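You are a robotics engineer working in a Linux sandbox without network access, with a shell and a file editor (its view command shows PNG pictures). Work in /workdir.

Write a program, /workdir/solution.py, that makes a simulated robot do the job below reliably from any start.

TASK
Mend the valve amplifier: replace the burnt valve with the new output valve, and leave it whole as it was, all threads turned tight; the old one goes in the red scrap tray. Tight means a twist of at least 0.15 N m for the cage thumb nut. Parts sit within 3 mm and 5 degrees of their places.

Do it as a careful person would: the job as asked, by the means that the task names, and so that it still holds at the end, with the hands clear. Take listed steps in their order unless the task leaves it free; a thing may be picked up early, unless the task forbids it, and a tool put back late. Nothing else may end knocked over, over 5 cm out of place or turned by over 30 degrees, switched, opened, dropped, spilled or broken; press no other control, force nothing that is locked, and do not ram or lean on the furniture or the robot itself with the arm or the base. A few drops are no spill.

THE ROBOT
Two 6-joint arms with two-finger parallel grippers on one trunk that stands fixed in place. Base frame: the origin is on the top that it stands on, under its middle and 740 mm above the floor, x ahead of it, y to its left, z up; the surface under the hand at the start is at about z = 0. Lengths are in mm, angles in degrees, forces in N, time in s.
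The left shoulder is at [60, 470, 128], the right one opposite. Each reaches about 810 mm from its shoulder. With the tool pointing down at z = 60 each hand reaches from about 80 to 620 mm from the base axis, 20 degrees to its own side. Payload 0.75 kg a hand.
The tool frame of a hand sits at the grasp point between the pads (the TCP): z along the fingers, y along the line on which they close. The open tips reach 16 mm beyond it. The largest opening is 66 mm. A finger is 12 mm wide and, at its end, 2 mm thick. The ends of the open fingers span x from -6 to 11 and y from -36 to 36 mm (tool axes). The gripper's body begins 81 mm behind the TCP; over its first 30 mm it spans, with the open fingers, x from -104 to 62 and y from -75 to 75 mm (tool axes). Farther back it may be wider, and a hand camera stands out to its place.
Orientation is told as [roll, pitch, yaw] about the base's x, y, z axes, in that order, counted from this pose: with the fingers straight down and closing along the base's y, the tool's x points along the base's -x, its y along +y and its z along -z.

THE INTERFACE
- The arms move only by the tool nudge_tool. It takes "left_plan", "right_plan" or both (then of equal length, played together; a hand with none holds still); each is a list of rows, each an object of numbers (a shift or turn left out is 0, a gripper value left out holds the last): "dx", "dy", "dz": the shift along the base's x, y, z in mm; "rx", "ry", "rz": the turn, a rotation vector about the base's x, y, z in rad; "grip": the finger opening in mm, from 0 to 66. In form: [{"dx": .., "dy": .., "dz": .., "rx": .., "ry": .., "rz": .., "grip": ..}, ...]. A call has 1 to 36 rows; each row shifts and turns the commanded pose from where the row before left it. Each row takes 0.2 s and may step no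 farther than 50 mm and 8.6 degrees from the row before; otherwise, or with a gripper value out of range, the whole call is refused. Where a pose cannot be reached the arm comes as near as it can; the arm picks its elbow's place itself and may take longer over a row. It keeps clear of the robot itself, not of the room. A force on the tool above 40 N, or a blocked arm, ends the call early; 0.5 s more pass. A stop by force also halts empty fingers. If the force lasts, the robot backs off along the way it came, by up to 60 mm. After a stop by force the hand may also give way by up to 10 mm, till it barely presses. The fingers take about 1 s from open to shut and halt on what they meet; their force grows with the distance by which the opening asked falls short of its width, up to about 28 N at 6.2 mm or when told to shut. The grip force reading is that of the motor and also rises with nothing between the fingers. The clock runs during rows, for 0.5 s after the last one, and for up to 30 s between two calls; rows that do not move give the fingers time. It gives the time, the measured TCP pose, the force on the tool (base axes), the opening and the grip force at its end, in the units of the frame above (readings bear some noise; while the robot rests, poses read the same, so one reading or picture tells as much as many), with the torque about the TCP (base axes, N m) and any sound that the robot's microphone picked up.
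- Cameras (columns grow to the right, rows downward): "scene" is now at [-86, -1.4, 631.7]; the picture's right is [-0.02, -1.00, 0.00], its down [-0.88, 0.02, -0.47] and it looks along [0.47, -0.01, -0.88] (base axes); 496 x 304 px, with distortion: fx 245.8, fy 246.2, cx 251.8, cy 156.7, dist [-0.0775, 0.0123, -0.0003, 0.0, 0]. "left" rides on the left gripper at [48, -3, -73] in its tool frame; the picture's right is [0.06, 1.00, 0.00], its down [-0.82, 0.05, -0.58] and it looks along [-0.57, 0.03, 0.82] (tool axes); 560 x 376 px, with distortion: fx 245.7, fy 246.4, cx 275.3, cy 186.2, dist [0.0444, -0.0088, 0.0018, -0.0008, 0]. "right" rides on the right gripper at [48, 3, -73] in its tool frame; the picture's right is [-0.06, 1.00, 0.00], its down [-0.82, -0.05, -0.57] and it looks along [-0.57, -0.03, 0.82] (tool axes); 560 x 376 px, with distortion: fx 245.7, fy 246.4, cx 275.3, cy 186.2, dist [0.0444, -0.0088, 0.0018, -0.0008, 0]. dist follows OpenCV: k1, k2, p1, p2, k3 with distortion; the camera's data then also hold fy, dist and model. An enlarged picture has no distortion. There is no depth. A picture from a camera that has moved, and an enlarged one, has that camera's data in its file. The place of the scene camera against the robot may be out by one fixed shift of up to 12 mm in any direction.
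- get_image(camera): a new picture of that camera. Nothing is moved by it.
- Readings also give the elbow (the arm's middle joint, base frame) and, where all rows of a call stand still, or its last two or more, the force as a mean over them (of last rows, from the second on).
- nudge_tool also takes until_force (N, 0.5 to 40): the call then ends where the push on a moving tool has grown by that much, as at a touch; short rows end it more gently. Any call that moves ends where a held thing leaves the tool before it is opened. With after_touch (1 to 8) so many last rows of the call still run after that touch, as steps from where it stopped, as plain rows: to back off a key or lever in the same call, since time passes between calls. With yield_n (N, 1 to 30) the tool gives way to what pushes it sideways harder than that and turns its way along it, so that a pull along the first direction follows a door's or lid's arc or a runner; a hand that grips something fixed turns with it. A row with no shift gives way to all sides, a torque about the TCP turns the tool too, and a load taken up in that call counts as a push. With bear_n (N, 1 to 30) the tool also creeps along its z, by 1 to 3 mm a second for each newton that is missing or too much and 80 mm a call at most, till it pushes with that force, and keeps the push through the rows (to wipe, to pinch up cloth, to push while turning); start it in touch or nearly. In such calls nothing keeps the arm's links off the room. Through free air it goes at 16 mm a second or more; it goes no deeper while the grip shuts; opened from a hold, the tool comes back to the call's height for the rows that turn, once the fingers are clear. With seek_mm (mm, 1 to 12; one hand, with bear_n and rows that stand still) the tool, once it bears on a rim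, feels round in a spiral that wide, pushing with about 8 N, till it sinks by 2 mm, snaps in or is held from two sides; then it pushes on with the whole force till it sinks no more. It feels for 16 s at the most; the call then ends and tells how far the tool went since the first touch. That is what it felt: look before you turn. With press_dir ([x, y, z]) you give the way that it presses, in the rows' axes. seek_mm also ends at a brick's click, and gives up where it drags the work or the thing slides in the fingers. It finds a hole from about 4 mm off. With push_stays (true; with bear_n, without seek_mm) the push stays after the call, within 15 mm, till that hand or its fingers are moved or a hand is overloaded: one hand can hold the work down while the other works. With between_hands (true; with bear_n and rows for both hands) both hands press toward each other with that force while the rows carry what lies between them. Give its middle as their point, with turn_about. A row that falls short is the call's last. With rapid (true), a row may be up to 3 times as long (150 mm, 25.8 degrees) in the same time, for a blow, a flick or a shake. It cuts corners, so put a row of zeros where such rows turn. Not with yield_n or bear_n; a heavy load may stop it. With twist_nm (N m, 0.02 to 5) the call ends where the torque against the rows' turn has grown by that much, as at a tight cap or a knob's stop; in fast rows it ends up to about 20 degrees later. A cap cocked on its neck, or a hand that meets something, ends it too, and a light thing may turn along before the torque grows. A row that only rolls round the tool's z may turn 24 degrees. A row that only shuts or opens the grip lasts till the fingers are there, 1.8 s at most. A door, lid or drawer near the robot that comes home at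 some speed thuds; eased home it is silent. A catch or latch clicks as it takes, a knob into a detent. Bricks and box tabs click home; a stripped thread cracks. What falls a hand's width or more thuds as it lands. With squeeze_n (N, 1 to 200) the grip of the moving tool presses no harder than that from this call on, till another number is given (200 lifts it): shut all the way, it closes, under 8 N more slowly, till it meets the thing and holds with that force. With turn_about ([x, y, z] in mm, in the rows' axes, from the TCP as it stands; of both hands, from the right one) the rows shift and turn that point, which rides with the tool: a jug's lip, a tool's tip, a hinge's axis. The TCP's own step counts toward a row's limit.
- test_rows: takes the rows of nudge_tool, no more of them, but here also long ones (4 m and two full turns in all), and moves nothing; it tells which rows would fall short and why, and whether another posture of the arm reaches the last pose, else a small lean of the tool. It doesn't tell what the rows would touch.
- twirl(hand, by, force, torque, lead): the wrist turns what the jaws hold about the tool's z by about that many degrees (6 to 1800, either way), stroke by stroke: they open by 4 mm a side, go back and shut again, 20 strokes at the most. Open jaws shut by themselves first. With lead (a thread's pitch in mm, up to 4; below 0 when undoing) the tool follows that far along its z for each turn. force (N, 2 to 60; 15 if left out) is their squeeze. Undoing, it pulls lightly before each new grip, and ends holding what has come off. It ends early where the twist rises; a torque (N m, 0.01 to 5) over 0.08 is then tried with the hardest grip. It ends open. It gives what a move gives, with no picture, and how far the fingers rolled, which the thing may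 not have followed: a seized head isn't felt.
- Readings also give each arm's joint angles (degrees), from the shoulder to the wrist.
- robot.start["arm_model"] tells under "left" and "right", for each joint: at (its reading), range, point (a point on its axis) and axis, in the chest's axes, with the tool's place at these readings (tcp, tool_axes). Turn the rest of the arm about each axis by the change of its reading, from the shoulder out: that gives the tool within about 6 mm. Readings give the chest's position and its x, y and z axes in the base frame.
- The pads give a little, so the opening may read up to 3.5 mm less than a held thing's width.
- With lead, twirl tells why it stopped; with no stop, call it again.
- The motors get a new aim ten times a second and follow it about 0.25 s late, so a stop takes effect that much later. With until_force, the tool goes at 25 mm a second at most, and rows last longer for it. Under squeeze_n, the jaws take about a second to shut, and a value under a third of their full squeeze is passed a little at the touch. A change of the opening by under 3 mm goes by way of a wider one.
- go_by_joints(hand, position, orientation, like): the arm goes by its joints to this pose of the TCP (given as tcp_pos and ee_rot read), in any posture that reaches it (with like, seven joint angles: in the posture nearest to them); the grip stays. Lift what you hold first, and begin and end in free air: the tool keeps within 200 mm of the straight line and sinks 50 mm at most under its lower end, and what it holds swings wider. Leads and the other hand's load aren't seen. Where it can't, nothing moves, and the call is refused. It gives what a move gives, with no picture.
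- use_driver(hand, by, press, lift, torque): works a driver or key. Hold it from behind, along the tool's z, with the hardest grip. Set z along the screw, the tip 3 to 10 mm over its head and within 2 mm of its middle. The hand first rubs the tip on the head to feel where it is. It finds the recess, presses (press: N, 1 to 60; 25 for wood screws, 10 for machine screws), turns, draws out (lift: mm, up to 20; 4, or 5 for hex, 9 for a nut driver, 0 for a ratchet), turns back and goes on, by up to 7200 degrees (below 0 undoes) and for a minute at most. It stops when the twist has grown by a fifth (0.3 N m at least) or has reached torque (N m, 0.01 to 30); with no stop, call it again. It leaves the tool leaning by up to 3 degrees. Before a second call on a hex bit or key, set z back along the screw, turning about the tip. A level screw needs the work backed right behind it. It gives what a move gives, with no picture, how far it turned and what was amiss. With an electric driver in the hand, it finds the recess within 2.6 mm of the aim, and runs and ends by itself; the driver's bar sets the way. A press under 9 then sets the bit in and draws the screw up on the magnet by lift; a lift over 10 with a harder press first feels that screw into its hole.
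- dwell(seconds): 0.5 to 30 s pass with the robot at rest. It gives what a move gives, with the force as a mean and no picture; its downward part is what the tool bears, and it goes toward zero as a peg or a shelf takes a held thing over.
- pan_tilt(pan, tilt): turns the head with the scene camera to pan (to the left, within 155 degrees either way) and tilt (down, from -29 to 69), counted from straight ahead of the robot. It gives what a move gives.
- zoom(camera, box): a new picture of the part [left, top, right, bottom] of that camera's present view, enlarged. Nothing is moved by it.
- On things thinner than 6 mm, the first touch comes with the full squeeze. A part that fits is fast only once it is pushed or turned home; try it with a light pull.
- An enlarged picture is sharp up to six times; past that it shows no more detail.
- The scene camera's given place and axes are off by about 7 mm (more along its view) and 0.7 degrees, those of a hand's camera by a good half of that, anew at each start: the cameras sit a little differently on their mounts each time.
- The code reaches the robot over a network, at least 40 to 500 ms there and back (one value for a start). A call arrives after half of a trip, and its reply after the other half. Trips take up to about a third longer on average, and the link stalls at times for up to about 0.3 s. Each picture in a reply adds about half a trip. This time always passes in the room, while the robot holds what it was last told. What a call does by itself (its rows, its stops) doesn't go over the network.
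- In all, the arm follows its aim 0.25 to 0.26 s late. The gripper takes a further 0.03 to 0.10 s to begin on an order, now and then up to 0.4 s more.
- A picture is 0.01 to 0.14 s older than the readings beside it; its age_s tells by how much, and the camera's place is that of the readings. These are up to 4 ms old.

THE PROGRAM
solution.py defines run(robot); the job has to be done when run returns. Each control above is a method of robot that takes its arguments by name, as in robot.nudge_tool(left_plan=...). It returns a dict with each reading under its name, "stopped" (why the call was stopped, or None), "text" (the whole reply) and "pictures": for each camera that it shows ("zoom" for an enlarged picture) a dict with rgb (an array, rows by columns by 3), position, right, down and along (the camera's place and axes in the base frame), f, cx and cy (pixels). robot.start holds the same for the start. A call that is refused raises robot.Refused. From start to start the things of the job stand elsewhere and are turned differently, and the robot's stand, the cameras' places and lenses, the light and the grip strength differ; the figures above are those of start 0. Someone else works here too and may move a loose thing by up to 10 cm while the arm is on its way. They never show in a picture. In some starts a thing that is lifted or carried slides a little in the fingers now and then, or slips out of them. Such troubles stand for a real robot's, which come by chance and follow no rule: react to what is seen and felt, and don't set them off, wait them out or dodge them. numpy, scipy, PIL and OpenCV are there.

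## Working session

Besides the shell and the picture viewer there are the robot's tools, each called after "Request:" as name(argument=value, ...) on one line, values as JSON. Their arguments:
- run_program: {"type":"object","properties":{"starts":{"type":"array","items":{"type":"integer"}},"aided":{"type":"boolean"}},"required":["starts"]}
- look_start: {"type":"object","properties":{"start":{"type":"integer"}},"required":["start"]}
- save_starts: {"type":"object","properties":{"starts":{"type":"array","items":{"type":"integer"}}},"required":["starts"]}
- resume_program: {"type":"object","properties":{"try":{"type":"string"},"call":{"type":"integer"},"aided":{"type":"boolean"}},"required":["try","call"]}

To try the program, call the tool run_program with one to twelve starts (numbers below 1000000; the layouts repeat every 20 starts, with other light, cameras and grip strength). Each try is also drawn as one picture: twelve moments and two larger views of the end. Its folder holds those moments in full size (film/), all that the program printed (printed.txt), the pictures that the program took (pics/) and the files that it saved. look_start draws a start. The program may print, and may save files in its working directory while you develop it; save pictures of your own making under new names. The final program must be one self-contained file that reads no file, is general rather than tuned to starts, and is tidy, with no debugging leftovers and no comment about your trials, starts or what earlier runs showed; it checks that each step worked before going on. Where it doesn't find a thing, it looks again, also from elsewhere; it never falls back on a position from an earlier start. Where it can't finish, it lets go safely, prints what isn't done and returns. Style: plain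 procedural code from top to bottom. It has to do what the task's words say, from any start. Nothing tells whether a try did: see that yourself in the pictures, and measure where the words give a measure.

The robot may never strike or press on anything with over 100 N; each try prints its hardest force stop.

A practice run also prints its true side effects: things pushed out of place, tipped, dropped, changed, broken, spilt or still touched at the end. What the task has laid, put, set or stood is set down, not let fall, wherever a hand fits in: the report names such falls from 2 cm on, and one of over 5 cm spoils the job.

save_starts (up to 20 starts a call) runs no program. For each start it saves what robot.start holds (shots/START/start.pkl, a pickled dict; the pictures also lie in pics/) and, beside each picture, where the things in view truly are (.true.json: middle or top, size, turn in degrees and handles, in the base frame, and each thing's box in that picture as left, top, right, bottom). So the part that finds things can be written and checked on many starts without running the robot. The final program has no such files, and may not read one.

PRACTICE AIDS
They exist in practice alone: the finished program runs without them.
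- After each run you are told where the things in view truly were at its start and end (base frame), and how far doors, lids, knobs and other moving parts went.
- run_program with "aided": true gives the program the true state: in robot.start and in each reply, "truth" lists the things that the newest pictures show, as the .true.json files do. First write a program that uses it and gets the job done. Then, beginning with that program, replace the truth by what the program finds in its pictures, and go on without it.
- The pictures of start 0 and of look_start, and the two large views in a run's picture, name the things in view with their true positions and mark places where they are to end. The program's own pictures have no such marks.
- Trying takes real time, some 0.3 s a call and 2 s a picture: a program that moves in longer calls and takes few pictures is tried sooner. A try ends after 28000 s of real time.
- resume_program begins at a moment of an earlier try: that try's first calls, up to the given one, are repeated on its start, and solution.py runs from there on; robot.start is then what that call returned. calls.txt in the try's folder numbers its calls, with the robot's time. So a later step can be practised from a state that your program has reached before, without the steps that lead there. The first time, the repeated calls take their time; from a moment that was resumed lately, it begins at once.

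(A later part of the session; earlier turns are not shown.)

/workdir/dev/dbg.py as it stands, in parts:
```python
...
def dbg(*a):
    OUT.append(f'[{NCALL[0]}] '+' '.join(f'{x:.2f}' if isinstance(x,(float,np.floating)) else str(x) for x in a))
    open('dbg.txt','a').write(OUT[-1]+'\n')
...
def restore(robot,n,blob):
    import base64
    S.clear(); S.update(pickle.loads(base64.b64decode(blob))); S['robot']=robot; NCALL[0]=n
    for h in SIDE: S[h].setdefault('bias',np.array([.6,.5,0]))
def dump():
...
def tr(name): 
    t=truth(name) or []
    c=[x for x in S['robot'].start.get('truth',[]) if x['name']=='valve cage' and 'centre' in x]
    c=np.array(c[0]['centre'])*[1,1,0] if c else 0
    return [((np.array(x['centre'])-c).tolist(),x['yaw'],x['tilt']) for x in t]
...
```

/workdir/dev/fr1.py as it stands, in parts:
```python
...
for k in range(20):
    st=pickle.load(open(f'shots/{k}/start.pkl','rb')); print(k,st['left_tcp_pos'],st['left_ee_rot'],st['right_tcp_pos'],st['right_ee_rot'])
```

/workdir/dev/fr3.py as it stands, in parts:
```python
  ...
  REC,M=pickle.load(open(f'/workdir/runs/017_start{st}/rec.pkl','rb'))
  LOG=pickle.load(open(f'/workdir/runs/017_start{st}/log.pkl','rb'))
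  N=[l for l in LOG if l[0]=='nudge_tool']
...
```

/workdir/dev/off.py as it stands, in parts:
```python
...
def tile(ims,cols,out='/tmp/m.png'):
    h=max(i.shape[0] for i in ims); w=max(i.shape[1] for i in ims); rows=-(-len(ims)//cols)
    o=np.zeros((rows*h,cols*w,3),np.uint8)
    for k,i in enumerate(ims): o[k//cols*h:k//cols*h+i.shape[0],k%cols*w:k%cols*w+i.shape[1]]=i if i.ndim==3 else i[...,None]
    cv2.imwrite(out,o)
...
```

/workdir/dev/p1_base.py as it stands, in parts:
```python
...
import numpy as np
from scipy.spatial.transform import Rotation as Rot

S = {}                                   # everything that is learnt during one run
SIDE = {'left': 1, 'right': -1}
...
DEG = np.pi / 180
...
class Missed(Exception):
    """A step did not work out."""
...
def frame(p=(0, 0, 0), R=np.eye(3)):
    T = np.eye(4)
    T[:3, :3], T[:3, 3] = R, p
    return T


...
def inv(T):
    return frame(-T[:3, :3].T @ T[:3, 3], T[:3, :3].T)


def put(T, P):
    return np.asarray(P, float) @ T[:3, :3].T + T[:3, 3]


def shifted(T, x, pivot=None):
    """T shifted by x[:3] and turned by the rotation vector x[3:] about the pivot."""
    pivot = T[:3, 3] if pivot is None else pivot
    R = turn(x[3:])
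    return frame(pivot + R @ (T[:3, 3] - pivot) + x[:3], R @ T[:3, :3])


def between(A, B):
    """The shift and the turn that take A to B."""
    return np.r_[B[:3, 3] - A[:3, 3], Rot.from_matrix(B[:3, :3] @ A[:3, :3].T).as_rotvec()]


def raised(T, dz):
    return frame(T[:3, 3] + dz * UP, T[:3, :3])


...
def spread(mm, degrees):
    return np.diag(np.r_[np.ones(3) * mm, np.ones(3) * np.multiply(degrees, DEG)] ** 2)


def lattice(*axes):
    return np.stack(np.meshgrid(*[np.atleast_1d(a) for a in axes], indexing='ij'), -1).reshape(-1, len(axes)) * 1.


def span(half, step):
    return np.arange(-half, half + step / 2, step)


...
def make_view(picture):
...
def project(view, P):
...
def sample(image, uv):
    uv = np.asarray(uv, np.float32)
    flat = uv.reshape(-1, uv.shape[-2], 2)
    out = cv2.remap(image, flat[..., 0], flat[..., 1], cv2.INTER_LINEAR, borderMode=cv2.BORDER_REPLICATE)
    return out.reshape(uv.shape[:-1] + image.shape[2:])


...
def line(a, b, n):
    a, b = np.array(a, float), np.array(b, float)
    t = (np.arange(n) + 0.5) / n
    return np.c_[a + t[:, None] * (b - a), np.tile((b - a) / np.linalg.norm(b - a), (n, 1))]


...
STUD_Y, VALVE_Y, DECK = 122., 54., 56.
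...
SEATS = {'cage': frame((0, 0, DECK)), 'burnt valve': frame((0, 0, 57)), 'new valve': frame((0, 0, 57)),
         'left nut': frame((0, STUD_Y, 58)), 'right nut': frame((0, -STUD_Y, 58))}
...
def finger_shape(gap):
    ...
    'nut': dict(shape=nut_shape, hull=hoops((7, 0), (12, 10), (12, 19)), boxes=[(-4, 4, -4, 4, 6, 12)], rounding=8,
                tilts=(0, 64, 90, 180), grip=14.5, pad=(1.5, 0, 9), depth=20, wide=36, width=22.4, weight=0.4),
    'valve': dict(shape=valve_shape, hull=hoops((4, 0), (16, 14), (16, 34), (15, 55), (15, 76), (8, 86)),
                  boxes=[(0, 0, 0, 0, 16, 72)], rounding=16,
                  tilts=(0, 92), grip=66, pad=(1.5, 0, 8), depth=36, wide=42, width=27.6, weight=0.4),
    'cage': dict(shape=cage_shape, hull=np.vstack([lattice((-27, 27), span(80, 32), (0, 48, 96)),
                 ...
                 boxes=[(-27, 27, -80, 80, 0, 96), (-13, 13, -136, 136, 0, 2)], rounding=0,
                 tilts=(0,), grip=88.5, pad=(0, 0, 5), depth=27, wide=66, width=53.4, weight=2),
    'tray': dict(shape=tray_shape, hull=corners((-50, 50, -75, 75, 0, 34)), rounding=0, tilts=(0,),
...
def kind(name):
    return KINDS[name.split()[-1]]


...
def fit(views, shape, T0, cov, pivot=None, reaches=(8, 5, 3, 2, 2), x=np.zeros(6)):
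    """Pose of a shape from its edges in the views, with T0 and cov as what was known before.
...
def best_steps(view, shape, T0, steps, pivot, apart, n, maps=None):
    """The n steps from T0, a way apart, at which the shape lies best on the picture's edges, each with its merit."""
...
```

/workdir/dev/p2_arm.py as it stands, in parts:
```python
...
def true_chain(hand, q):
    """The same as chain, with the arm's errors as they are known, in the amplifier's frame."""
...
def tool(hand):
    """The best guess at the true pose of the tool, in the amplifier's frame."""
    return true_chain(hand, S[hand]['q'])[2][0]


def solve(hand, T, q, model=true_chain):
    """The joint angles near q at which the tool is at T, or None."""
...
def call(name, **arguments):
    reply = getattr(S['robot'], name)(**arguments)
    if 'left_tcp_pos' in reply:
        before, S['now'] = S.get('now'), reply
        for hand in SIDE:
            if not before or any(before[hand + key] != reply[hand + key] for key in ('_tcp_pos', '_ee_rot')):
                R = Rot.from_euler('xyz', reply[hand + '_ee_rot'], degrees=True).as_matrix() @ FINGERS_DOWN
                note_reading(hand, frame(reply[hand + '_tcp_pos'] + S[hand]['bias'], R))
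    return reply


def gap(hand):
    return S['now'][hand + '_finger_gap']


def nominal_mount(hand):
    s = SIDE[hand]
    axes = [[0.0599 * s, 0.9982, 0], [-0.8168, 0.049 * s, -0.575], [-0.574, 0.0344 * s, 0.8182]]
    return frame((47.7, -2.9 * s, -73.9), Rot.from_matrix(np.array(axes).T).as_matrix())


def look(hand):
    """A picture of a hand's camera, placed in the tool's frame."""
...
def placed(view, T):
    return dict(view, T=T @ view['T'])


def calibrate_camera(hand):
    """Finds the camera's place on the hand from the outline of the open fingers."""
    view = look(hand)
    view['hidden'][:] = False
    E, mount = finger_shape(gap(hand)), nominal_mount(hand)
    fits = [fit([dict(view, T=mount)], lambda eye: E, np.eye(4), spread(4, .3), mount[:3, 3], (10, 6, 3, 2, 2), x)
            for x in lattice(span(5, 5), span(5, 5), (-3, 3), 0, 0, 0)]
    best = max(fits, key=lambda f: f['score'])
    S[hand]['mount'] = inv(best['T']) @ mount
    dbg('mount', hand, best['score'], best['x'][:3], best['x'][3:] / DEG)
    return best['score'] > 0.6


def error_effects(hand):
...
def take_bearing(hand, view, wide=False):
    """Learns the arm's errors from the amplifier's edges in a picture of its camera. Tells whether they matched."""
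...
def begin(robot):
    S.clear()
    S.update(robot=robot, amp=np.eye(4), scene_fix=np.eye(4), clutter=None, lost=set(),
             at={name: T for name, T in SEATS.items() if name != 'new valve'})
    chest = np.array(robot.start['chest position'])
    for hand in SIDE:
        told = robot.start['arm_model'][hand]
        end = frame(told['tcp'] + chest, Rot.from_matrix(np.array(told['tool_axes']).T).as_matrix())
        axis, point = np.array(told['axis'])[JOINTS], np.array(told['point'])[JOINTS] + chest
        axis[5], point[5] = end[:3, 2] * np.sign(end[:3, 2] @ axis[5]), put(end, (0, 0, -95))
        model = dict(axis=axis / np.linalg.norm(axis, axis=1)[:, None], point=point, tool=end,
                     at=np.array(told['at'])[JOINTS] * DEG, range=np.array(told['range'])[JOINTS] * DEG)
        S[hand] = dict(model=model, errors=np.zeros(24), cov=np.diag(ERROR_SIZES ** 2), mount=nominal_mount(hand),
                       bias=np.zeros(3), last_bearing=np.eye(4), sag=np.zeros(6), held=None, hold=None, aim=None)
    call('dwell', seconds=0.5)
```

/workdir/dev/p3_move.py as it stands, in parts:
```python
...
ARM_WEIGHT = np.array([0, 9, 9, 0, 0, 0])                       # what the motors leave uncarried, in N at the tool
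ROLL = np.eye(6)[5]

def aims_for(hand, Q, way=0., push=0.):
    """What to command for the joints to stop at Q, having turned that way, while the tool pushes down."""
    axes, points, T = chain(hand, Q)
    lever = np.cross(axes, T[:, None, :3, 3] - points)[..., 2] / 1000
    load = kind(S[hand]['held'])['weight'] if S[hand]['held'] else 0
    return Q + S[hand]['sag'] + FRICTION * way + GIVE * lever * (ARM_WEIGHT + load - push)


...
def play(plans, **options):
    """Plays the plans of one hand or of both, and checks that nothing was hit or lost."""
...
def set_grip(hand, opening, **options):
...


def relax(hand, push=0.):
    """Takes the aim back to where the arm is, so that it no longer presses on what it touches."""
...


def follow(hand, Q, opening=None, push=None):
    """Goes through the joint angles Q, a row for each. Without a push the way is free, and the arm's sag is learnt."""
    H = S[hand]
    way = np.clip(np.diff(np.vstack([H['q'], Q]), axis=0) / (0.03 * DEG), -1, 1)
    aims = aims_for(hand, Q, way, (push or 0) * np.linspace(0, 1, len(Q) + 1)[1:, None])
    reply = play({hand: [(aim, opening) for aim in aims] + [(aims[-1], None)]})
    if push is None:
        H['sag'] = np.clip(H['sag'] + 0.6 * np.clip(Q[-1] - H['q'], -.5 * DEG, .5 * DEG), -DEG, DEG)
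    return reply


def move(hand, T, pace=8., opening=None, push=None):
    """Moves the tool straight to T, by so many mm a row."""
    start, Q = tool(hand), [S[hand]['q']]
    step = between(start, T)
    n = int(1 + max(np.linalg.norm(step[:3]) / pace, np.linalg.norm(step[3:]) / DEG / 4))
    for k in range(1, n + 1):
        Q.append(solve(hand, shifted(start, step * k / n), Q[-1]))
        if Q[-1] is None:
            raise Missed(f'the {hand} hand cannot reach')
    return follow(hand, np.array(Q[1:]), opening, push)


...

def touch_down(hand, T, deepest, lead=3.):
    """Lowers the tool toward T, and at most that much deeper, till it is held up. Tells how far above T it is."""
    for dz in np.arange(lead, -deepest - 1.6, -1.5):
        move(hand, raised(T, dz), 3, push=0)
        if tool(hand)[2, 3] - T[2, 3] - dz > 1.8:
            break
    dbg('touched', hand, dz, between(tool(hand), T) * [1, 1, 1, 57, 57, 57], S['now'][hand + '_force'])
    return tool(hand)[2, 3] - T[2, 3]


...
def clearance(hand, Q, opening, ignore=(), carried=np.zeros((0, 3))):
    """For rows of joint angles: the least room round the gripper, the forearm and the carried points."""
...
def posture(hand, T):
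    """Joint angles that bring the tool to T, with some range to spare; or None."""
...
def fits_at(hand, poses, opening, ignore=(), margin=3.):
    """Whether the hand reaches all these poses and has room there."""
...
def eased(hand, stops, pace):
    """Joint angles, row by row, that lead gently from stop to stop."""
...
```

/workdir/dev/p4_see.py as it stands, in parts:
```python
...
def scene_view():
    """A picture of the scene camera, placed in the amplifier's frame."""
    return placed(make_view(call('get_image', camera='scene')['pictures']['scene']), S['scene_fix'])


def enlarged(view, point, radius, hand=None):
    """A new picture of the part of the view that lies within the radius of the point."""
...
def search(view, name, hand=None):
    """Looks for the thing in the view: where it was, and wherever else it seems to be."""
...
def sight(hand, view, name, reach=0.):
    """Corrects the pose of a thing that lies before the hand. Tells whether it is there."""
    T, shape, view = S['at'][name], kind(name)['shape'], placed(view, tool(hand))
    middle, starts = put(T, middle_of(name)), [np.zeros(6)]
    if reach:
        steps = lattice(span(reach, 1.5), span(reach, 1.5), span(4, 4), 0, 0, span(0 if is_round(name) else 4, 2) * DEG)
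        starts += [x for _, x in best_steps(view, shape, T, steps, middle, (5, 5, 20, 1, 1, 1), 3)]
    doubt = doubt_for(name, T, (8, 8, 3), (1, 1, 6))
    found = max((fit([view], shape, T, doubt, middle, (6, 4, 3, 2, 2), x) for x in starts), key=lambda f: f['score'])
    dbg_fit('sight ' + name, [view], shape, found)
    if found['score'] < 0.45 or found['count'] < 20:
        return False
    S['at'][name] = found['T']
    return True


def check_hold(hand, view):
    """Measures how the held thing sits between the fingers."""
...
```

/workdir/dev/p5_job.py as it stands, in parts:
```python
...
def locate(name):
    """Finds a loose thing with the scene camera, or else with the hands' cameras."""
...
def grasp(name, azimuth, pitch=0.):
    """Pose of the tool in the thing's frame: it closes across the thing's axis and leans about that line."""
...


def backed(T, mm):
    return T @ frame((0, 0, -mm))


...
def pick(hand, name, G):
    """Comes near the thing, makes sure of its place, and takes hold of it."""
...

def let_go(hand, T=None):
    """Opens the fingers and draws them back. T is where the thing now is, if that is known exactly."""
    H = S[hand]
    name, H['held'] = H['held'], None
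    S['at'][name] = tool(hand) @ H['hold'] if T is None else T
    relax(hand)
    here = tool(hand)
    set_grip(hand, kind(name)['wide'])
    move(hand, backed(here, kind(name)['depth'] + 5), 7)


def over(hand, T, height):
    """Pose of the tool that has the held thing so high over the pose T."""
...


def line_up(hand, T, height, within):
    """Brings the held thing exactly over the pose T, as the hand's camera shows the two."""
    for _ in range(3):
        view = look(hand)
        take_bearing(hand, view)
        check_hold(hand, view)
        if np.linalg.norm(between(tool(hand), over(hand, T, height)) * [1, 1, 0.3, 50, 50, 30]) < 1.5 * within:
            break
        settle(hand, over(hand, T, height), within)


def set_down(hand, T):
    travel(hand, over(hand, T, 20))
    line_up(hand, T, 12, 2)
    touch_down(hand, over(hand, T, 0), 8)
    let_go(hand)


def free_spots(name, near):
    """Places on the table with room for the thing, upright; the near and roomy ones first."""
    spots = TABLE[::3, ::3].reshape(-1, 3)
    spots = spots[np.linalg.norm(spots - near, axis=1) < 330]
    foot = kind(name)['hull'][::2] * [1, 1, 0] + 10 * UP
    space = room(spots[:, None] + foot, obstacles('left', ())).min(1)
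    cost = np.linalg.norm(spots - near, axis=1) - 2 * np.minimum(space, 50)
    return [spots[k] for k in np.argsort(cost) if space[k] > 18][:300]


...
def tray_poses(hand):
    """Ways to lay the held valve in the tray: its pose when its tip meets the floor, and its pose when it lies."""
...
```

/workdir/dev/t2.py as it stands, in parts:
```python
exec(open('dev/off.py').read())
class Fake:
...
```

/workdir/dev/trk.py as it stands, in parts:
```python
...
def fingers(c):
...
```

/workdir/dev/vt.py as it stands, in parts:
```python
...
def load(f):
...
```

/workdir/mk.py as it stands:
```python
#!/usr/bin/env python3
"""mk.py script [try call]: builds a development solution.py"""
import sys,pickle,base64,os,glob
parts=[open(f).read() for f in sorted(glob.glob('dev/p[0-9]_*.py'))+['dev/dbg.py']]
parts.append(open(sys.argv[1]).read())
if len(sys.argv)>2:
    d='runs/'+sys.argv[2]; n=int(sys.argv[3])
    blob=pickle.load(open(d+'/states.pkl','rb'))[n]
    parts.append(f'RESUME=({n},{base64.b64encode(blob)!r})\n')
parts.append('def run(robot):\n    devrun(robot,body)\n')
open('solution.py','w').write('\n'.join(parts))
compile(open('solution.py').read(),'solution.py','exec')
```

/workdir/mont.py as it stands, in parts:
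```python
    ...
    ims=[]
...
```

```bash
cd /workdir; cat > /tmp/a.py <<'E'
exec(open('dev/off.py').read())
for k in range(20):
    st=pickle.load(open(f'shots/{k}/start.pkl','rb')); out=[]
    for hand in SIDE:
        view=make_view(st['pictures'][hand]); E, mount = finger_shape(st[hand+'_finger_gap']), nominal_mount(hand); view['T']=mount
        bs=best_steps(view,lambda eye:E,np.eye(4),lattice(span(10,.5),span(10,.5),span(12,1.5),0,0,0),mount[:3,3],(2,2,4,1,1,1),6)
        fs=[fit([view], lambda eye: E, np.eye(4), spread(4, .3), mount[:3, 3], (4, 3, 2, 2), x) for m,x in bs]
        f=max(fs,key=lambda f:f['score']); out.append(f"{f['score']:.2f} {f['x'][:3]} {np.array([g['score'] for g in fs])}")
    print(k,*out)
E
python3 /tmp/a.py
```

```text
0 0.95 [-2.26  0.64  1.69] [0.95 0.95 0.63 0.95 0.57 0.55] 0.96 [-2.55 -4.9   0.11] [0.96 0.96 0.68 0.68 0.5  0.66]
1 0.97 [ 1.75 -1.6  -1.18] [0.97 0.97 0.6  0.97 0.53 0.97] 0.88 [-1.09  2.92  5.09] [0.88 0.88 0.64 0.59 0.88 0.64]
2 0.99 [-0.21  2.3   0.1 ] [0.99 0.99 0.62 0.99 0.63 0.71] 0.97 [ 0.97  0.99 -3.17] [0.97 0.97 0.65 0.97 0.66 0.97]
3 0.94 [-0.37 -1.56  0.52] [0.94 0.94 0.63 0.52 0.94 0.65] 0.90 [ 3.37 -1.29 -1.52] [0.9  0.69 0.71 0.9  0.61 0.54]
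4 0.91 [-0.06 -0.84 -1.44] [0.91 0.91 0.91 0.54 0.61 0.6 ] 0.99 [-3.76  1.18 -2.11] [0.99 0.99 0.99 0.67 0.69 0.56]
5 0.89 [-4.5   0.21  5.  ] [0.89 0.89 0.68 0.58 0.68 0.76] 0.92 [ 2.62 -2.68 -0.01] [0.92 0.92 0.71 0.92 0.58 0.53]
6 0.94 [-0.62 -2.96 -0.34] [0.94 0.71 0.94 0.94 0.63 0.62] 0.92 [ 4.16  3.99 -5.3 ] [0.92 0.68 0.56 0.92 0.66 0.51]
7 0.98 [ 1.33 -0.45 -1.75] [0.98 0.98 0.98 0.57 0.65 0.98] 0.94 [ 4.03  2.86 -5.17] [0.94 0.94 0.48 0.67 0.94 0.45]
8 0.97 [1.78 4.   2.51] [0.97 0.66 0.97 0.64 0.97 0.71] 0.98 [-6.03 -4.42  4.77] [0.98 0.98 0.65 0.98 0.72 0.63]
9 0.97 [-1.44  0.43  1.51] [0.97 0.97 0.61 0.97 0.6  0.71] 0.96 [-3.62 -1.8   3.09] [0.96 0.96 0.96 0.7  0.61 0.48]
10 0.96 [ 1.66  7.   -3.94] [0.96 0.71 0.96 0.96 0.52 0.96] 0.90 [-0.36 -3.05 -3.98] [0.9  0.62 0.9  0.73 0.49 0.9 ]
11 0.98 [-0.5   2.38 -3.84] [0.98 0.98 0.98 0.57 0.53 0.53] 0.90 [-1.93 -0.94 -3.87] [0.9  0.67 0.54 0.51 0.56 0.9 ]
12 0.97 [-0.01 -0.09 -1.51] [0.97 0.71 0.6  0.97 0.59 0.7 ] 0.79 [ 5.95  0.09 -8.65] [0.79 0.57 0.49 0.56 0.52 0.79]
13 0.95 [-3.45 -0.35  5.09] [0.95 0.95 0.57 0.66 0.95 0.65] 0.96 [-1.32 -0.63 -3.48] [0.96 0.96 0.69 0.66 0.55 0.96]
14 0.94 [-0.94  0.28 -3.48] [0.94 0.94 0.7  0.94 0.55 0.66] 0.88 [1.63 0.88 4.39] [0.88 0.71 0.66 0.88 0.71 0.52]
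15 0.98 [-0.04 -1.04 -3.63] [0.98 0.98 0.55 0.65 0.6  0.51] 0.99 [0.67 2.2  2.85] [0.99 0.99 0.99 0.66 0.67 0.52]
16 0.97 [0.61 1.42 1.01] [0.97 0.97 0.64 0.97 0.61 0.55] 0.99 [ 1.66 -1.2   0.01] [0.99 0.99 0.99 0.66 0.58 0.99]
17 0.95 [4.71 3.41 0.06] [0.95 0.65 0.64 0.95 0.67 0.95] 0.97 [-2.79  0.97  3.66] [0.97 0.97 0.67 0.97 0.65 0.7 ]
18 0.96 [ 2.02 -2.38  1.7 ] [0.96 0.64 0.96 0.96 0.68 0.5 ] 0.98 [-3.17 -1.81 -1.9 ] [0.98 0.98 0.98 0.63 0.55 0.98]
19 0.97 [ 0.16 -3.47  5.1 ] [0.97 0.72 0.67 0.65 0.58 0.97] 0.96 [-3.95 -1.98  1.53] [0.96 0.96 0.68 0.96 0.49 0.68]
```

```bash
cd /workdir; tail -8 runs/018_start13/dbg.txt | cut -c1-200; cat > /tmp/a.py <<'E'
exec(open('dev/off.py').read())
d='runs/018_start13'
ST=pickle.load(open(d+'/states.pkl','rb')); S.update(pickle.loads(ST[max(ST)]))
hand='right'; H=S[hand]
print(H['q']/DEG, tool(hand)[:3,3], H['model']['range']/DEG)
for first,last in tray_poses(hand):
    if fits_at(hand, [over(hand, last, 0), over(hand, first, 0), over(hand, first, 45)], 36): break
T=over(hand,first,45); print(T[:3,3], posture(hand,T)/DEG)
carried = put(H['hold'], kind(H['held'])['hull'])
for s in lattice((-80,-40,0),(-40,0),(0,30,60)):
    q=solve(hand,shifted(tool(hand),np.r_[s,0,0,0]),H['q'])
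    print(s, None if q is None else (q/DEG, clearance(hand,[q],28,carried=carried)))
print({k:v[:3,3] for k,v in S['at'].items()})
E
python3 /tmp/a.py
```

```text
[126] bearing right score 0.81 n 170 x [ 0.31 -0.37  0.04] [ 0.01  0.03 -0.02]
[132] settled right 5 [ 0.06 -0.93 -1.72 -0.39  0.1  -0.02]
[135] settled right 1 [ 0.59 -0.32 -1.12 -0.1   0.    0.08]
[136]    >> nudge_tool heard: pop | STOPPED None
[136] shut right t 360.80 [  0.53  -3.94 130.65] tilt [15.9   0.25] yaw -90.1 F [-5.3, -12.9, -0.2] T [0.17, -0.05, -0.14] gap 27.40 gf 32.60 q6 158.80
[137] pull right t 362.50 [ -0.37  -0.82 146.68] tilt [17.3   0.75] yaw -90.0 F [-5.3, -13.0, -4.3] T [-0.02, -0.09, 0.09] gap 27.40 gf 32.60 q6 158.80
[139] hold burnt valve score 0.67 n 93 x [-1.13 -0.2  -0.35] [ 0.25 -0.93  0.08]
[139] MISSED the right hand finds no clear way
[ 68.57  44.66  34.63   7.02  87.26 159.36] [  0.54  -4.17 164.1 ] [[-175.  175.]
 [-104.   70.]
 [   2.  178.]
 [-175.  175.]
 [-105.  126.]
 [-175.  175.]]
[  92.52 -270.38  109.55] [ 52.27  25.76  79.54 -12.54  94.29 143.92]
[-80. -40.   0.] (array([ 75.7 ,  26.17,  66.89,   5.38,  72.9 , 165.26]), array([49.15]))
[-80. -40.  30.] (array([ 75.71,  26.18,  61.15,   5.26,  78.62, 165.74]), array([49.56]))
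[-80. -40.  60.] (array([ 75.71,  27.  ,  54.04,   5.17,  84.88, 166.23]), array([58.69]))
[-80.   0.   0.] (array([ 76.75,  36.16,  50.02,   4.95,  79.67, 166.89]), array([53.65]))
[-80.   0.  30.] (array([ 76.76,  37.44,  41.98,   4.88,  86.41, 167.38]), array([64.1]))
[-80.   0.  60.] (array([ 76.76,  41.06,  29.47,   4.88,  95.29, 168.02]), array([71.81]))
[-40. -40.   0.] (array([ 71.22,  28.77,  62.61,   6.55,  74.97, 160.75]), array([10.92]))
[-40. -40.  30.] (array([ 71.22,  29.01,  56.48,   6.42,  80.83, 161.36]), array([11.66]))
[-40. -40.  60.] (array([ 71.23,  30.2 ,  48.7 ,   6.34,  87.39, 162.01]), array([28.2]))
[-40.   0.   0.] (array([ 72.57,  39.48,  44.13,   6.03,  82.58, 162.89]), array([33.72]))
[-40.   0.  30.] (array([ 72.58,  41.67,  34.32,   5.97,  90.17, 163.59]), array([34.15]))
[-40.   0.  60.] None
[  0. -40.   0.] (array([ 66.96,  32.3 ,  56.67,   7.6 ,  77.83, 156.65]), array([-12.08]))
[  0. -40.  30.] (array([ 66.96,  32.94,  49.82,   7.47,  83.99, 157.39]), array([-8.42]))
[  0. -40.  60.] (array([ 66.97,  34.9 ,  40.58,   7.41,  91.23, 158.24]), array([7.78]))
[0. 0. 0.] (array([ 68.57,  44.66,  34.63,   7.02,  87.26, 159.36]), array([19.79]))
[ 0.  0. 30.] (array([ 68.57,  52.31,  13.9 ,   7.09, 100.27, 160.79]), array([20.42]))
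[ 0.  0. 60.] None
{'tray': array([  92.03, -274.87,   -0.26]), 'new valve': array([-136.  , -214.86,   -0.04]), 'left nut': array([-30.97, 211.27,   0.01]), 'right nut': array([ -79.97, -170.73,    3.46]), 'cage': array([ 64.91, 331.77,  -0.09])}
```

```bash
cd /workdir; cp -r dev dev_bak2; python3 - <<'E'
import re
def sub(f,a,b):
    s=open(f).read(); assert s.count(a)==1,(f,a,s.count(a)); open(f,'w').write(s.replace(a,b))
def subdef(f,name,new):
    s=open(f).read(); m=re.search(r'^def '+name+r'\(.*?(?=^def |^# -----|^[A-Z_]+ = |\Z)',s,re.S|re.M); assert m,name
    open(f,'w').write(s[:m.start()]+(new.strip('\n')+'\n\n\n' if new else '')+s[m.end():])
open('dev/ed.py','w').write('''import re
def sub(f,a,b):
    f=glob.glob(f'/workdir/dev/p{f}_*.py')[0]
    s=open(f).read(); assert s.count(a)==1,(f,a,s.count(a)); open(f,'w').write(s.replace(a,b))
def subdef(name,new):
    for f in glob.glob('/workdir/dev/p[0-9]_*.py'):
        s=open(f).read(); m=re.search(r'^def '+name+r'\\(.*?(?=^def |^# |^[A-Z_, ]+ = |\\Z)',s,re.S|re.M)
        if m:
            open(f,'w').write((s[:m.start()]+(new.strip('\\n')+'\\n\\n\\n' if new else '')+s[m.end():]).rstrip('\\n')+'\\n'); return
    assert 0,name
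import glob
''')
E
cat > /tmp/e.py <<'E'
exec(open('dev/ed.py').read())
sub(1,"from scipy.spatial.transform","from scipy.sparse.csgraph import dijkstra\nfrom scipy.spatial.transform")
subdef('calibrate_camera','''
def calibrate_camera(hand):
    """Finds the camera's place on the hand from the outline of the open fingers. Tells whether it matched."""
    view, E, mount = look(hand), finger_shape(gap(hand)), nominal_mount(hand)
    view.update(T=mount, hidden=np.zeros_like(view['hidden']))
    steps = lattice(span(10, .5), span(10, .5), span(12, 1.5), 0, 0, 0)
    best = max((fit([view], lambda eye: E, np.eye(4), spread(4, .3), mount[:3, 3], (4, 3, 2, 2), x) for _, x in
                best_steps(view, lambda eye: E, np.eye(4), steps, mount[:3, 3], (2, 2, 4, 1, 1, 1), 6)),
               key=lambda f: f['score'])
    S[hand]['mount'] = inv(best['T']) @ mount
    dbg('mount', hand, best['score'], best['x'][:3], best['x'][3:] / DEG)
    return best['score'] > 0.75
''')
sub(2,"""    if 'left_tcp_pos' in reply:
""","""    S['heard'] += [row for row in reply['text'].splitlines() if row.startswith('heard')]
    if 'left_tcp_pos' in reply:
""")
sub(2,"clutter=None, lost=set(),","clutter=None, lost=set(), heard=[],")
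sub(2,"held=None, hold=None, aim=None)","held=None, hold=None, aim=None,\n                       nut_height=0.)")
sub(3,"ROLL = np.eye(6)[5]","""TOO_FINE = np.array([.02, .06, .08, .1, .1, .15]) * DEG         # turns that are not worth trying
ROLL = np.eye(6)[5]""")
subdef('follow','''
def follow(hand, Q, opening=None, push=None):
    """Goes through the joint angles Q, a row for each. Without a push the way is free, and the arm's sag is learnt."""
    H = S[hand]
    way = np.clip(np.diff(np.vstack([H['q'], Q]), axis=0) / TOO_FINE * 2, -1, 1) * (abs(Q - H['q']) > TOO_FINE).any(0)
    aims = aims_for(hand, Q, way, (push or 0) * np.linspace(0, 1, len(Q) + 1)[1:, None])
    play({hand: [(aim, opening) for aim in aims] + [(aims[-1], None)]})
    if push is None:
        gain = np.array([.35, .5, .3, .2, .15, .2]) * abs(way[-1])
        H['sag'] = np.clip(H['sag'] + gain * np.clip(Q[-1] - H['q'], -.5 * DEG, .5 * DEG), -DEG, DEG)
''')
sub(3,"    return follow(hand, np.array(Q[1:]), opening, push)","    follow(hand, np.array(Q[1:]), opening, push)")
subdef('settle','''
def stray(hand, T):
    """How far the fingertips, or the tips of what they hold, are from their places for T. Height counts little."""
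    H = S[hand]
    P = put(H['hold'], kind(H['held'])['tips']) if H['held'] else [(0, 20, 10), (0, -20, 10)]
    return np.linalg.norm((put(tool(hand), P) - put(T, P)) * [1, 1, 0.2], axis=1).max()


def settle(hand, T, within=0.6, tries=6):
    """Brings the tool to T exactly."""
    for _ in range(tries):
        if stray(hand, T) < within:
            break
        move(hand, T)
    dbg('settled', hand, _, stray(hand, T), between(tool(hand), T) * [1, 1, 1, 57, 57, 57])
''')
subdef('touch_down','''
def touch_down(hand, T, highest, lowest):
    """Lowers the tool from one height over T to another, or till it is held up. Tells how far above T it is."""
    for dz in np.arange(highest, lowest - 0.1, -2.):
        move(hand, raised(T, dz), 3, push=0)
        if tool(hand)[2, 3] - T[2, 3] - dz > 2.8:
            break
    dbg('touched', hand, dz, between(tool(hand), T) * [1, 1, 1, 57, 57, 57], S['now'][hand + '_force'])
    return tool(hand)[2, 3] - T[2, 3]
''')
subdef('travel','''
def way_points(hand, goal, top):
    """Joint angles for places round the two ends of a way and round its middle, at the height top and above."""
    found, limits = [], S[hand]['model']['range']
    for q, wide in ((S[hand]['q'], 70), (goal, 70), ((S[hand]['q'] + goal) / 2, 140)):
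        T = true_chain(hand, q)[2][0]
        found += [solve(hand, frame(T[:3, 3] * [1, 1, 0] + shift, T[:3, :3]), q)
                  for shift in lattice(span(wide, 70), span(wide, 70), top + np.array([0, 35, 80, 140]))]
    return [q for q in found if q is not None and (q > limits[:, 0] + .05).all() and (q < limits[:, 1] - .05).all()]


def travel(hand, T, opening=None):
    """Goes to T by a short way that is clear."""
    H = S[hand]
    start, goal = tool(hand), posture(hand, T)
    if goal is None:
        raise Missed(f'the {hand} hand cannot reach')
    carried = put(H['hold'], kind(H['held'])['hull']) if H['held'] else np.zeros((0, 3))
    wide = max(gap(hand), opening or 0)
    ends = clearance(hand, [H['q'], goal], wide, carried=carried)

    def is_clear(Q):
        far = np.linalg.norm(true_chain(hand, Q)[2][:, None, :3, 3] - [start[:3, 3], T[:3, 3]], axis=2)
        return clearance(hand, Q, wide, carried=carried) > np.minimum((ends + 0.2 * far).min(1) - 2, 14)

    stops = np.array([H['q'], goal])
    if not is_clear(eased(hand, stops, 18)).all():
        more = np.array(way_points(hand, goal, max(start[2, 3], T[2, 3])) + [goal])
        stops = np.vstack([stops, more[is_clear(more)]])
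    places = np.c_[true_chain(hand, stops)[2][:, :3, 3], 60 * stops]
    cost, checked = 30 + np.linalg.norm(places[:, None] - places, axis=2), set()
    for _ in range(1500):
        onward, way = dijkstra(cost, indices=1, return_predecessors=True)[1], [0]
        if onward[0] < 0:
            break
        while way[-1] != 1:
            way.append(onward[way[-1]])
        for a, b in zip(way, way[1:]):
            if (a, b) not in checked and not is_clear(eased(hand, stops[[a, b]], 18)).all():
                cost[a, b] = cost[b, a] = np.inf
                break
            checked.add((a, b))
        else:
            dbg('travel', hand, _, places[way[1:], :3].round().tolist(), 'ends', ends)
            return follow(hand, eased(hand, stops[way], 20 if H['held'] else 32), opening)
    raise Missed(f'the {hand} hand finds no clear way')
''')
sub(1,"width=22.4, weight=0.4),","width=22.4, weight=0.4,\n                tips=[(0, 0, 0), (0, 0, 10)]),")
sub(1,"width=27.6, weight=0.4),","width=27.6, weight=0.4,\n                  tips=[(0, 0, 0), (0, 0, 20)]),")
sub(1,"width=53.4, weight=2),","width=53.4, weight=2,\n                 tips=[(0, STUD_Y, 0), (0, -STUD_Y, 0)]),")
sub(4,"found['score'] < 0.45 or found['count'] < 20","found['score'] < 0.38 or found['count'] < 20")
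subdef('let_go','''
def let_go(hand, T=None):
    """Opens the fingers and draws them back. T is where the thing now is, if that is known exactly."""
    H = S[hand]
    name, H['held'] = H['held'], None
    S['at'][name] = tool(hand) @ H['hold'] if T is None else T
    relax(hand, 2)
    here = tool(hand)
    set_grip(hand, kind(name)['wide'])
    move(hand, backed(here, kind(name)['depth'] + 5), 7)
''')
subdef('line_up','''
def line_up(hand, T, height, within):
    """Brings the held thing exactly over the pose T, as the hand's camera shows the two."""
    for _ in range(3):
        view = look(hand)
        take_bearing(hand, view)
        check_hold(hand, view)
        miss = stray(hand, over(hand, T, height))
        settle(hand, over(hand, T, height), within)
        if miss < within + 1:
            break
''')
sub(5,"touch_down(hand, over(hand, T, 0), 8)","touch_down(hand, over(hand, T, 0), 4, -10)")
sub(5,"def free_spots(",'''def aside(T, k):
    """The k-th pose on a spiral round T, for a part that does not go in at once."""
    return shifted(T, np.r_[0.5 * np.sqrt(k) * np.array([np.cos(2.4 * k), np.sin(2.4 * k)]), 0, 0, 0, 0])


def free_spots(''')
E
python3 /tmp/e.py; cat > dev/f4.py <<'E'
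def body():
    S.setdefault('heard',[])
    hand, seat = 'left', SEATS['cage']
    locate('cage')
    pick(hand, 'cage', grasp('cage', -90))
    move(hand, raised(tool(hand), 15))
    check_hold(hand, look(hand))
    travel(hand, over(hand, seat, 104))
    line_up(hand, seat, 100, 2); dbg(tr('valve cage'))
    move(hand, over(hand, seat, 16), 7)
    for off in ((0,0,0),(0,0,0),(1,0,0),(0,1,0),(-1,0,0),(0,-1,0),(2,0,0),(0,2,0),(0,0,.5),(0,0,-1)):
        aim=shifted(seat,np.r_[off[0],off[1],0,0,0,off[2]*DEG])
        dbg('-----',off)
        line_up(hand, aim, 15, 0.5); dbg(tr('valve cage'))
        v=scene_view(); enlarged(v,np.array([0,0,70]),110)
        a=touch_down(hand, over(hand, aim, 0), 12, -4)
        view=look(hand); take_bearing(hand,view); check_hold(hand,view)
        dbg('ABOVE',a,put(tool(hand)@S[hand]['hold'],kind('cage')['tips']).tolist(),tr('valve cage'))
        move(hand, over(hand, aim, 15), 3, push=0)
E
sed -i "s/    for h in SIDE: S\[h\].setdefault('bias',np.array(\[.6,.5,0\]))/    S.setdefault('heard',[])\n    for h in SIDE: S[h].setdefault('nut_height',0.)/" dev/dbg.py
./mk.py dev/f4.py 018_start0 204
```

```text
(no output)
```

Request:
resume_program(try="018_start0", call=204, aided=true)

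```text
start 0: the program crashed; ended at 521 s after 18 calls; force stops 0; side effects: va cage is still touched; picture: runs/021_start0/film.png
truly, at the start (base frame, mm): valve cage middle [252.0, 50.0, 104.0], turned -90.0 degrees; output valve middle [252.0, 104.0, 100.0], turned -90.0 degrees; output valve middle [135.0, -181.0, 43.0], turned 143.0 degrees; rectifier valve middle [252.0, -4.0, 100.0], turned -90.0 degrees; cage thumb nut middle [252.0, 172.0, 68.0], turned -90.0 degrees; cage thumb nut middle [252.0, -72.0, 68.0], turned -90.0 degrees; burnt valve middle [252.0, 50.0, 100.0], turned -90.0 degrees; red scrap tray top [345.0, -225.0, 4.0], turned -90.0 degrees; amplifier chassis middle [293.0, 50.0, 62.0], turned -90.0 degrees; scrap tray middle [345.0, -225.0, 17.0], turned -90.0 degrees; valve holder middle [235.0, -270.0, 10.0], turned 0.0 degrees; leaflet middle [595.0, 81.0, 133.0], turned -95.0 degrees
truly, at the end (base frame, mm): valve cage middle [253.0, 51.0, 208.0], turned -90.0 degrees; output valve middle [252.0, 104.0, 100.0], turned -90.0 degrees; output valve middle [252.0, 50.0, 100.0], turned -89.0 degrees; rectifier valve middle [252.0, -4.0, 100.0], turned -90.0 degrees; cage thumb nut middle [221.0, 260.0, 10.0], turned -94.0 degrees; cage thumb nut middle [183.0, -132.0, 10.0], turned 7.0 degrees; burnt valve middle [343.0, -233.0, 19.0], turned -168.0 degrees; red scrap tray top [345.0, -225.0, 4.0], turned -90.0 degrees; amplifier chassis middle [293.0, 50.0, 62.0], turned -90.0 degrees; valve holder middle [235.0, -270.0, 10.0], turned 0.0 degrees; scrap tray middle [345.0, -225.0, 17.0], turned -90.0 degrees; leaflet middle [595.0, 81.0, 133.0], turned -95.0 degrees
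Traceback (most recent call last):
  File "solution.py", line 1520, in run
    devrun(robot,body)
    ~~~~~~^^^^^^^^^^^^
  File "solution.py", line 1493, in devrun
    try: body()
         ~~~~^^
  File "solution.py", line 1504, in body
    travel(hand, over(hand, seat, 104))
    ~~~~~~^^^^^^^^^^^^^^^^^^^^^^^^^^^^^
  File "solution.py", line 815, in travel
    return follow(hand, eased(hand, stops[way], 20 if H['held'] else 32), opening)
  File "solution.py", line 644, in follow
    reply = play({hand: [(aim, opening) for aim in aims] + [(aims[-1], None)]})
  File "solution.py", line 607, in play
    reply = call('nudge_tool', **{h + '_plan': [row for row, _ in part] for h, part in parts.items()}, **options)
  File "solution.py", line 1456, in call
    keep_state(); r=_call(name,**a); NCALL[0]+=1
                    ~~~~~^^^^^^^^^^
  File "solution.py", line 455, in call
    reply = getattr(S['robot'], name)(**arguments)
Refused: row 1 steps farther than a row can; nothing moved
```

```bash
cd /workdir; cut -c1-250 runs/021_start0/dbg.txt; tail -4 runs/021_start0/calls.txt; sed -n 636,646p solution.py; grep -c "^def follow" solution.py
```

```text
[206] cage at [ 84. 388.   0.] score 0.90 n 174 x [-0.15  0.01 -0.07] [0.28 0.06 0.06]
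[206] travel left 0 [[64.0, 332.0, 150.0]] ends [140.7   38.98]
[209] bearing left score 0.73 n 185 x [ 0.06 -0.15 -0.1 ] [0.02 0.02 0.02]
[209] sight cage score 0.98 n 75 x [ 0.14 -6.05 -0.47] [-0.18  0.08 -0.19]
[211] settled left 1 0.67 [-0.27 -0.6  -0.46 -0.06 -0.04  0.01]
[212] bearing left score 0.66 n 153 x [ 0.09 -0.09 -0.05] [0.01 0.   0.03]
[212] sight cage score 0.98 n 71 x [0.07 3.95 0.23] [-0.07  0.02 -0.03]
[214] settled left 1 0.33 [ 0.24 -0.18 -0.04 -0.02 -0.08  0.09]
[216] settled left 0 1.03 [-0.94  0.34  0.18  0.06  0.16  0.01]
[217] shut left t 506.80 [ 65.51 330.83  92.6 ] tilt [ 0.07 -0.  ] yaw -90.2 F [-1.3, -0.4, 3.8] T [-0.13, -0.08, 0.0] gap 53.50 gf 28.20 q6 -72.90
[220] hold cage score 0.95 n 60 x [-0.49  0.07 -0.04] [ 0.16 -0.2  -0.28]
[220] travel left 25 [[-4.0, 261.0, 253.0], [-0.0, 0.0, 253.0]] ends [14.98 26.3 ]
218 508.3 s nudge_tool
219 509.8 s nudge_tool
220 510.1 s get_image
221 520.0 s nudge_tool
    if push is None:
        gain = np.array([.35, .5, .3, .2, .15, .2]) * abs(way[-1])
        H['sag'] = np.clip(H['sag'] + gain * np.clip(Q[-1] - H['q'], -.5 * DEG, .5 * DEG), -DEG, DEG)


    H = S[hand]
    way = np.clip(np.diff(np.vstack([H['q'], Q]), axis=0) / (0.03 * DEG), -1, 1)
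    aims = aims_for(hand, Q, way, (push or 0) * np.linspace(0, 1, len(Q) + 1)[1:, None])
    reply = play({hand: [(aim, opening) for aim in aims] + [(aims[-1], None)]})
    if push is None:
        H['sag'] = np.clip(H['sag'] + 0.6 * np.clip(Q[-1] - H['q'], -.5 * DEG, .5 * DEG), -DEG, DEG)
1
```

```bash
cd /workdir; cp dev_bak2/p*.py dev/; sed -i 's/\^\[A-Z_, \]+ = /^[A-Z_][A-Z_, ]* = /' dev/ed.py; python3 /tmp/e.py; wc -l dev/p*.py; cd runs/021_start0; rm -f /tmp/m.png; python3 ../../mont.py /tmp/m.png 2 1.3 f0209_sight_cage0.jpg f0212_sight_cage0.jpg f0220_hold_cage0.jpg f0206_cage0.jpg
```

```text
  391 dev/p1_base.py
  174 dev/p2_arm.py
  240 dev/p3_move.py
  211 dev/p4_see.py
  356 dev/p5_job.py
 1372 total
```

View /tmp/m.png

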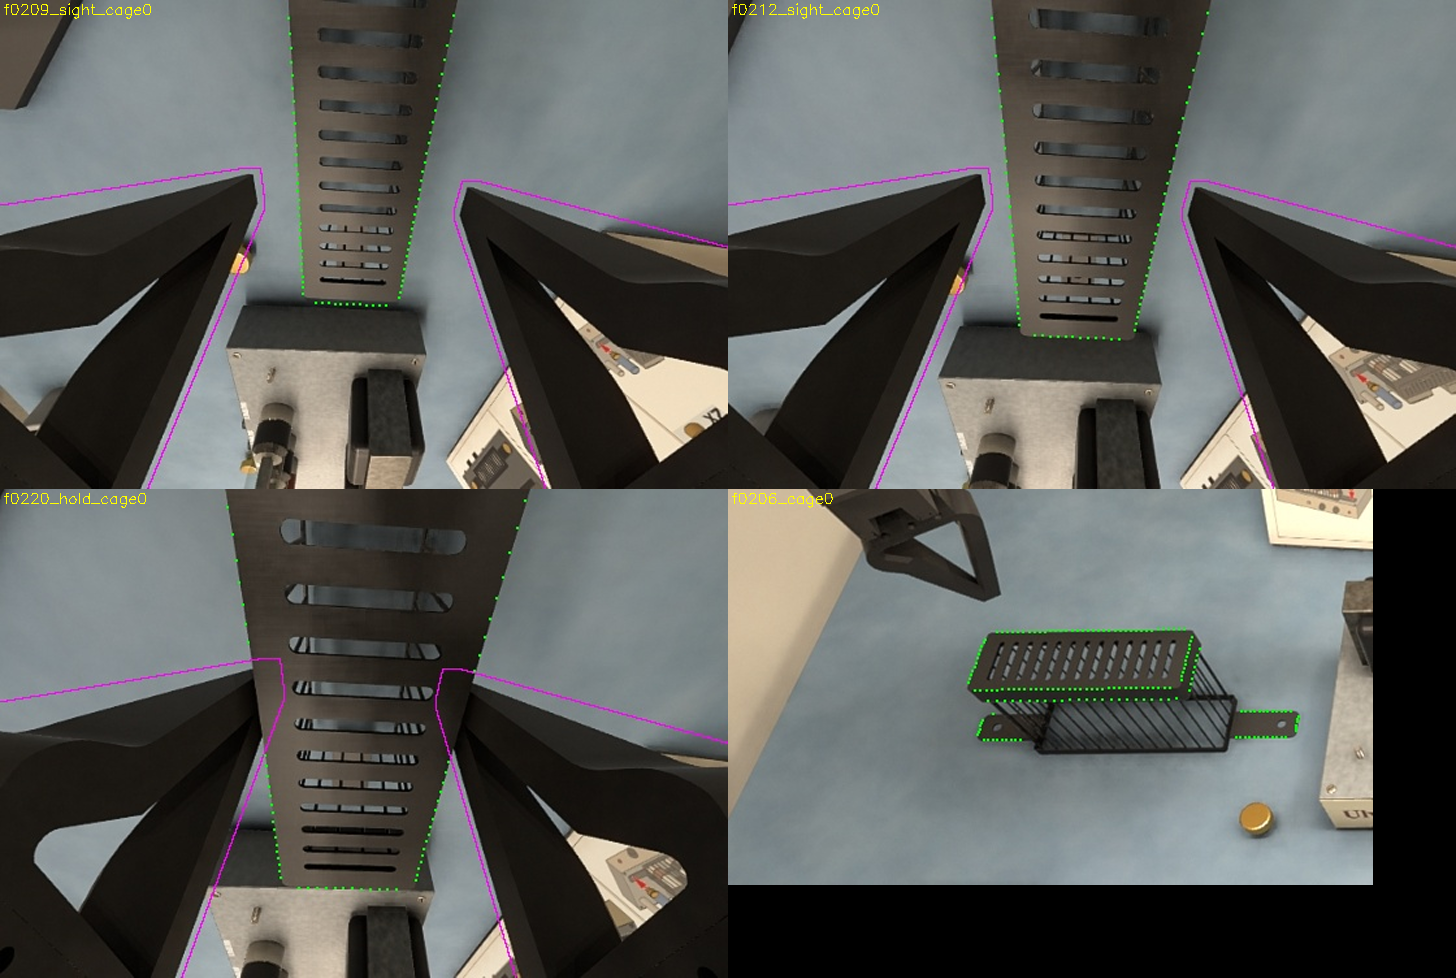

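```bash
cd /workdir; cat > /tmp/a.py <<'E'
exec(open('dev/off.py').read())
d='runs/021_start0'
ST=pickle.load(open(d+'/states.pkl','rb')); LOG=pickle.load(open(d+'/log.pkl','rb'))
ims=[]
def rect(view,T,z=96):
    G=lattice(np.arange(-32,32,.125),np.arange(-90,90,.125),z).reshape(512,-1,3)
    im=sample(view['rgb'],project(view,put(T,G)))[:,:,::-1].copy()
    g=im[256-60:256+60].astype(float).mean((0,2)); dg=np.gradient(cv2.GaussianBlur(g[None],(0,0),2)[0])
    pk=[i for i in range(2,len(dg)-2) if abs(dg[i])>0.8 and abs(dg[i])>=abs(dg[i-3:i+4]).max()]
    print([(round(-90+i*.125,1),int(np.sign(dg[i]))) for i in pk])
    im=np.clip(im*1.6,0,255).astype(np.uint8)
    for y in range(-80,81,10): cv2.line(im,((y+90)*8,0),((y+90)*8,20),(0,255,0))
    for x in range(-30,31,10): cv2.line(im,(0,(x+32)*8),(20,(x+32)*8),(0,255,0))
    return im
S.update(pickle.loads(ST[206])); 
S2=pickle.loads(ST[207])
v=dict(make_view(LOG[1][2]['pictures']['zoom']),T=placed(make_view(LOG[0][2]['pictures']['scene']),S['scene_fix'])['T'])
ims.append(rect(v,S2['at']['cage']))
S.update(pickle.loads(ST[220]))
v=dict(make_view(LOG[15][2]['pictures']['left']),T=S['left']['mount'])
ims.append(rect(v,S['left']['hold']))
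tile(ims,1)
E
python3 /tmp/a.py
```

```text
[(-88.4, -1), (-80.0, 1), (-68.1, 1), (-64.6, -1), (-57.1, 1), (-53.8, -1), (-45.9, 1), (-42.8, -1), (-34.8, 1), (-31.8, -1), (-23.8, 1), (-20.8, -1), (-12.9, 1), (-9.6, -1), (-2.0, 1), (1.4, -1), (9.0, 1), (12.4, -1), (20.4, 1), (23.2, -1), (31.2, 1), (34.2, -1), (36.0, 1), (42.2, 1), (45.2, -1), (47.0, 1), (53.2, 1), (56.2, -1), (58.1, 1), (64.0, 1), (66.0, -1), (68.0, 1), (80.1, 1)]
[(-80.2, -1), (-66.9, -1), (-63.1, 1), (-55.9, -1), (-54.4, 1), (-52.1, 1), (-45.0, -1), (-43.4, 1), (-41.1, 1), (-34.0, -1), (-32.8, 1), (-30.2, -1), (-23.1, -1), (-21.9, 1), (-19.0, -1), (-12.1, -1), (-11.0, 1), (-8.2, -1), (-1.0, -1), (-0.1, 1), (3.0, -1), (9.9, -1), (10.6, 1), (14.0, -1), (21.5, 1), (25.0, -1), (32.4, 1), (36.1, -1), (43.2, 1), (47.2, -1)]
```

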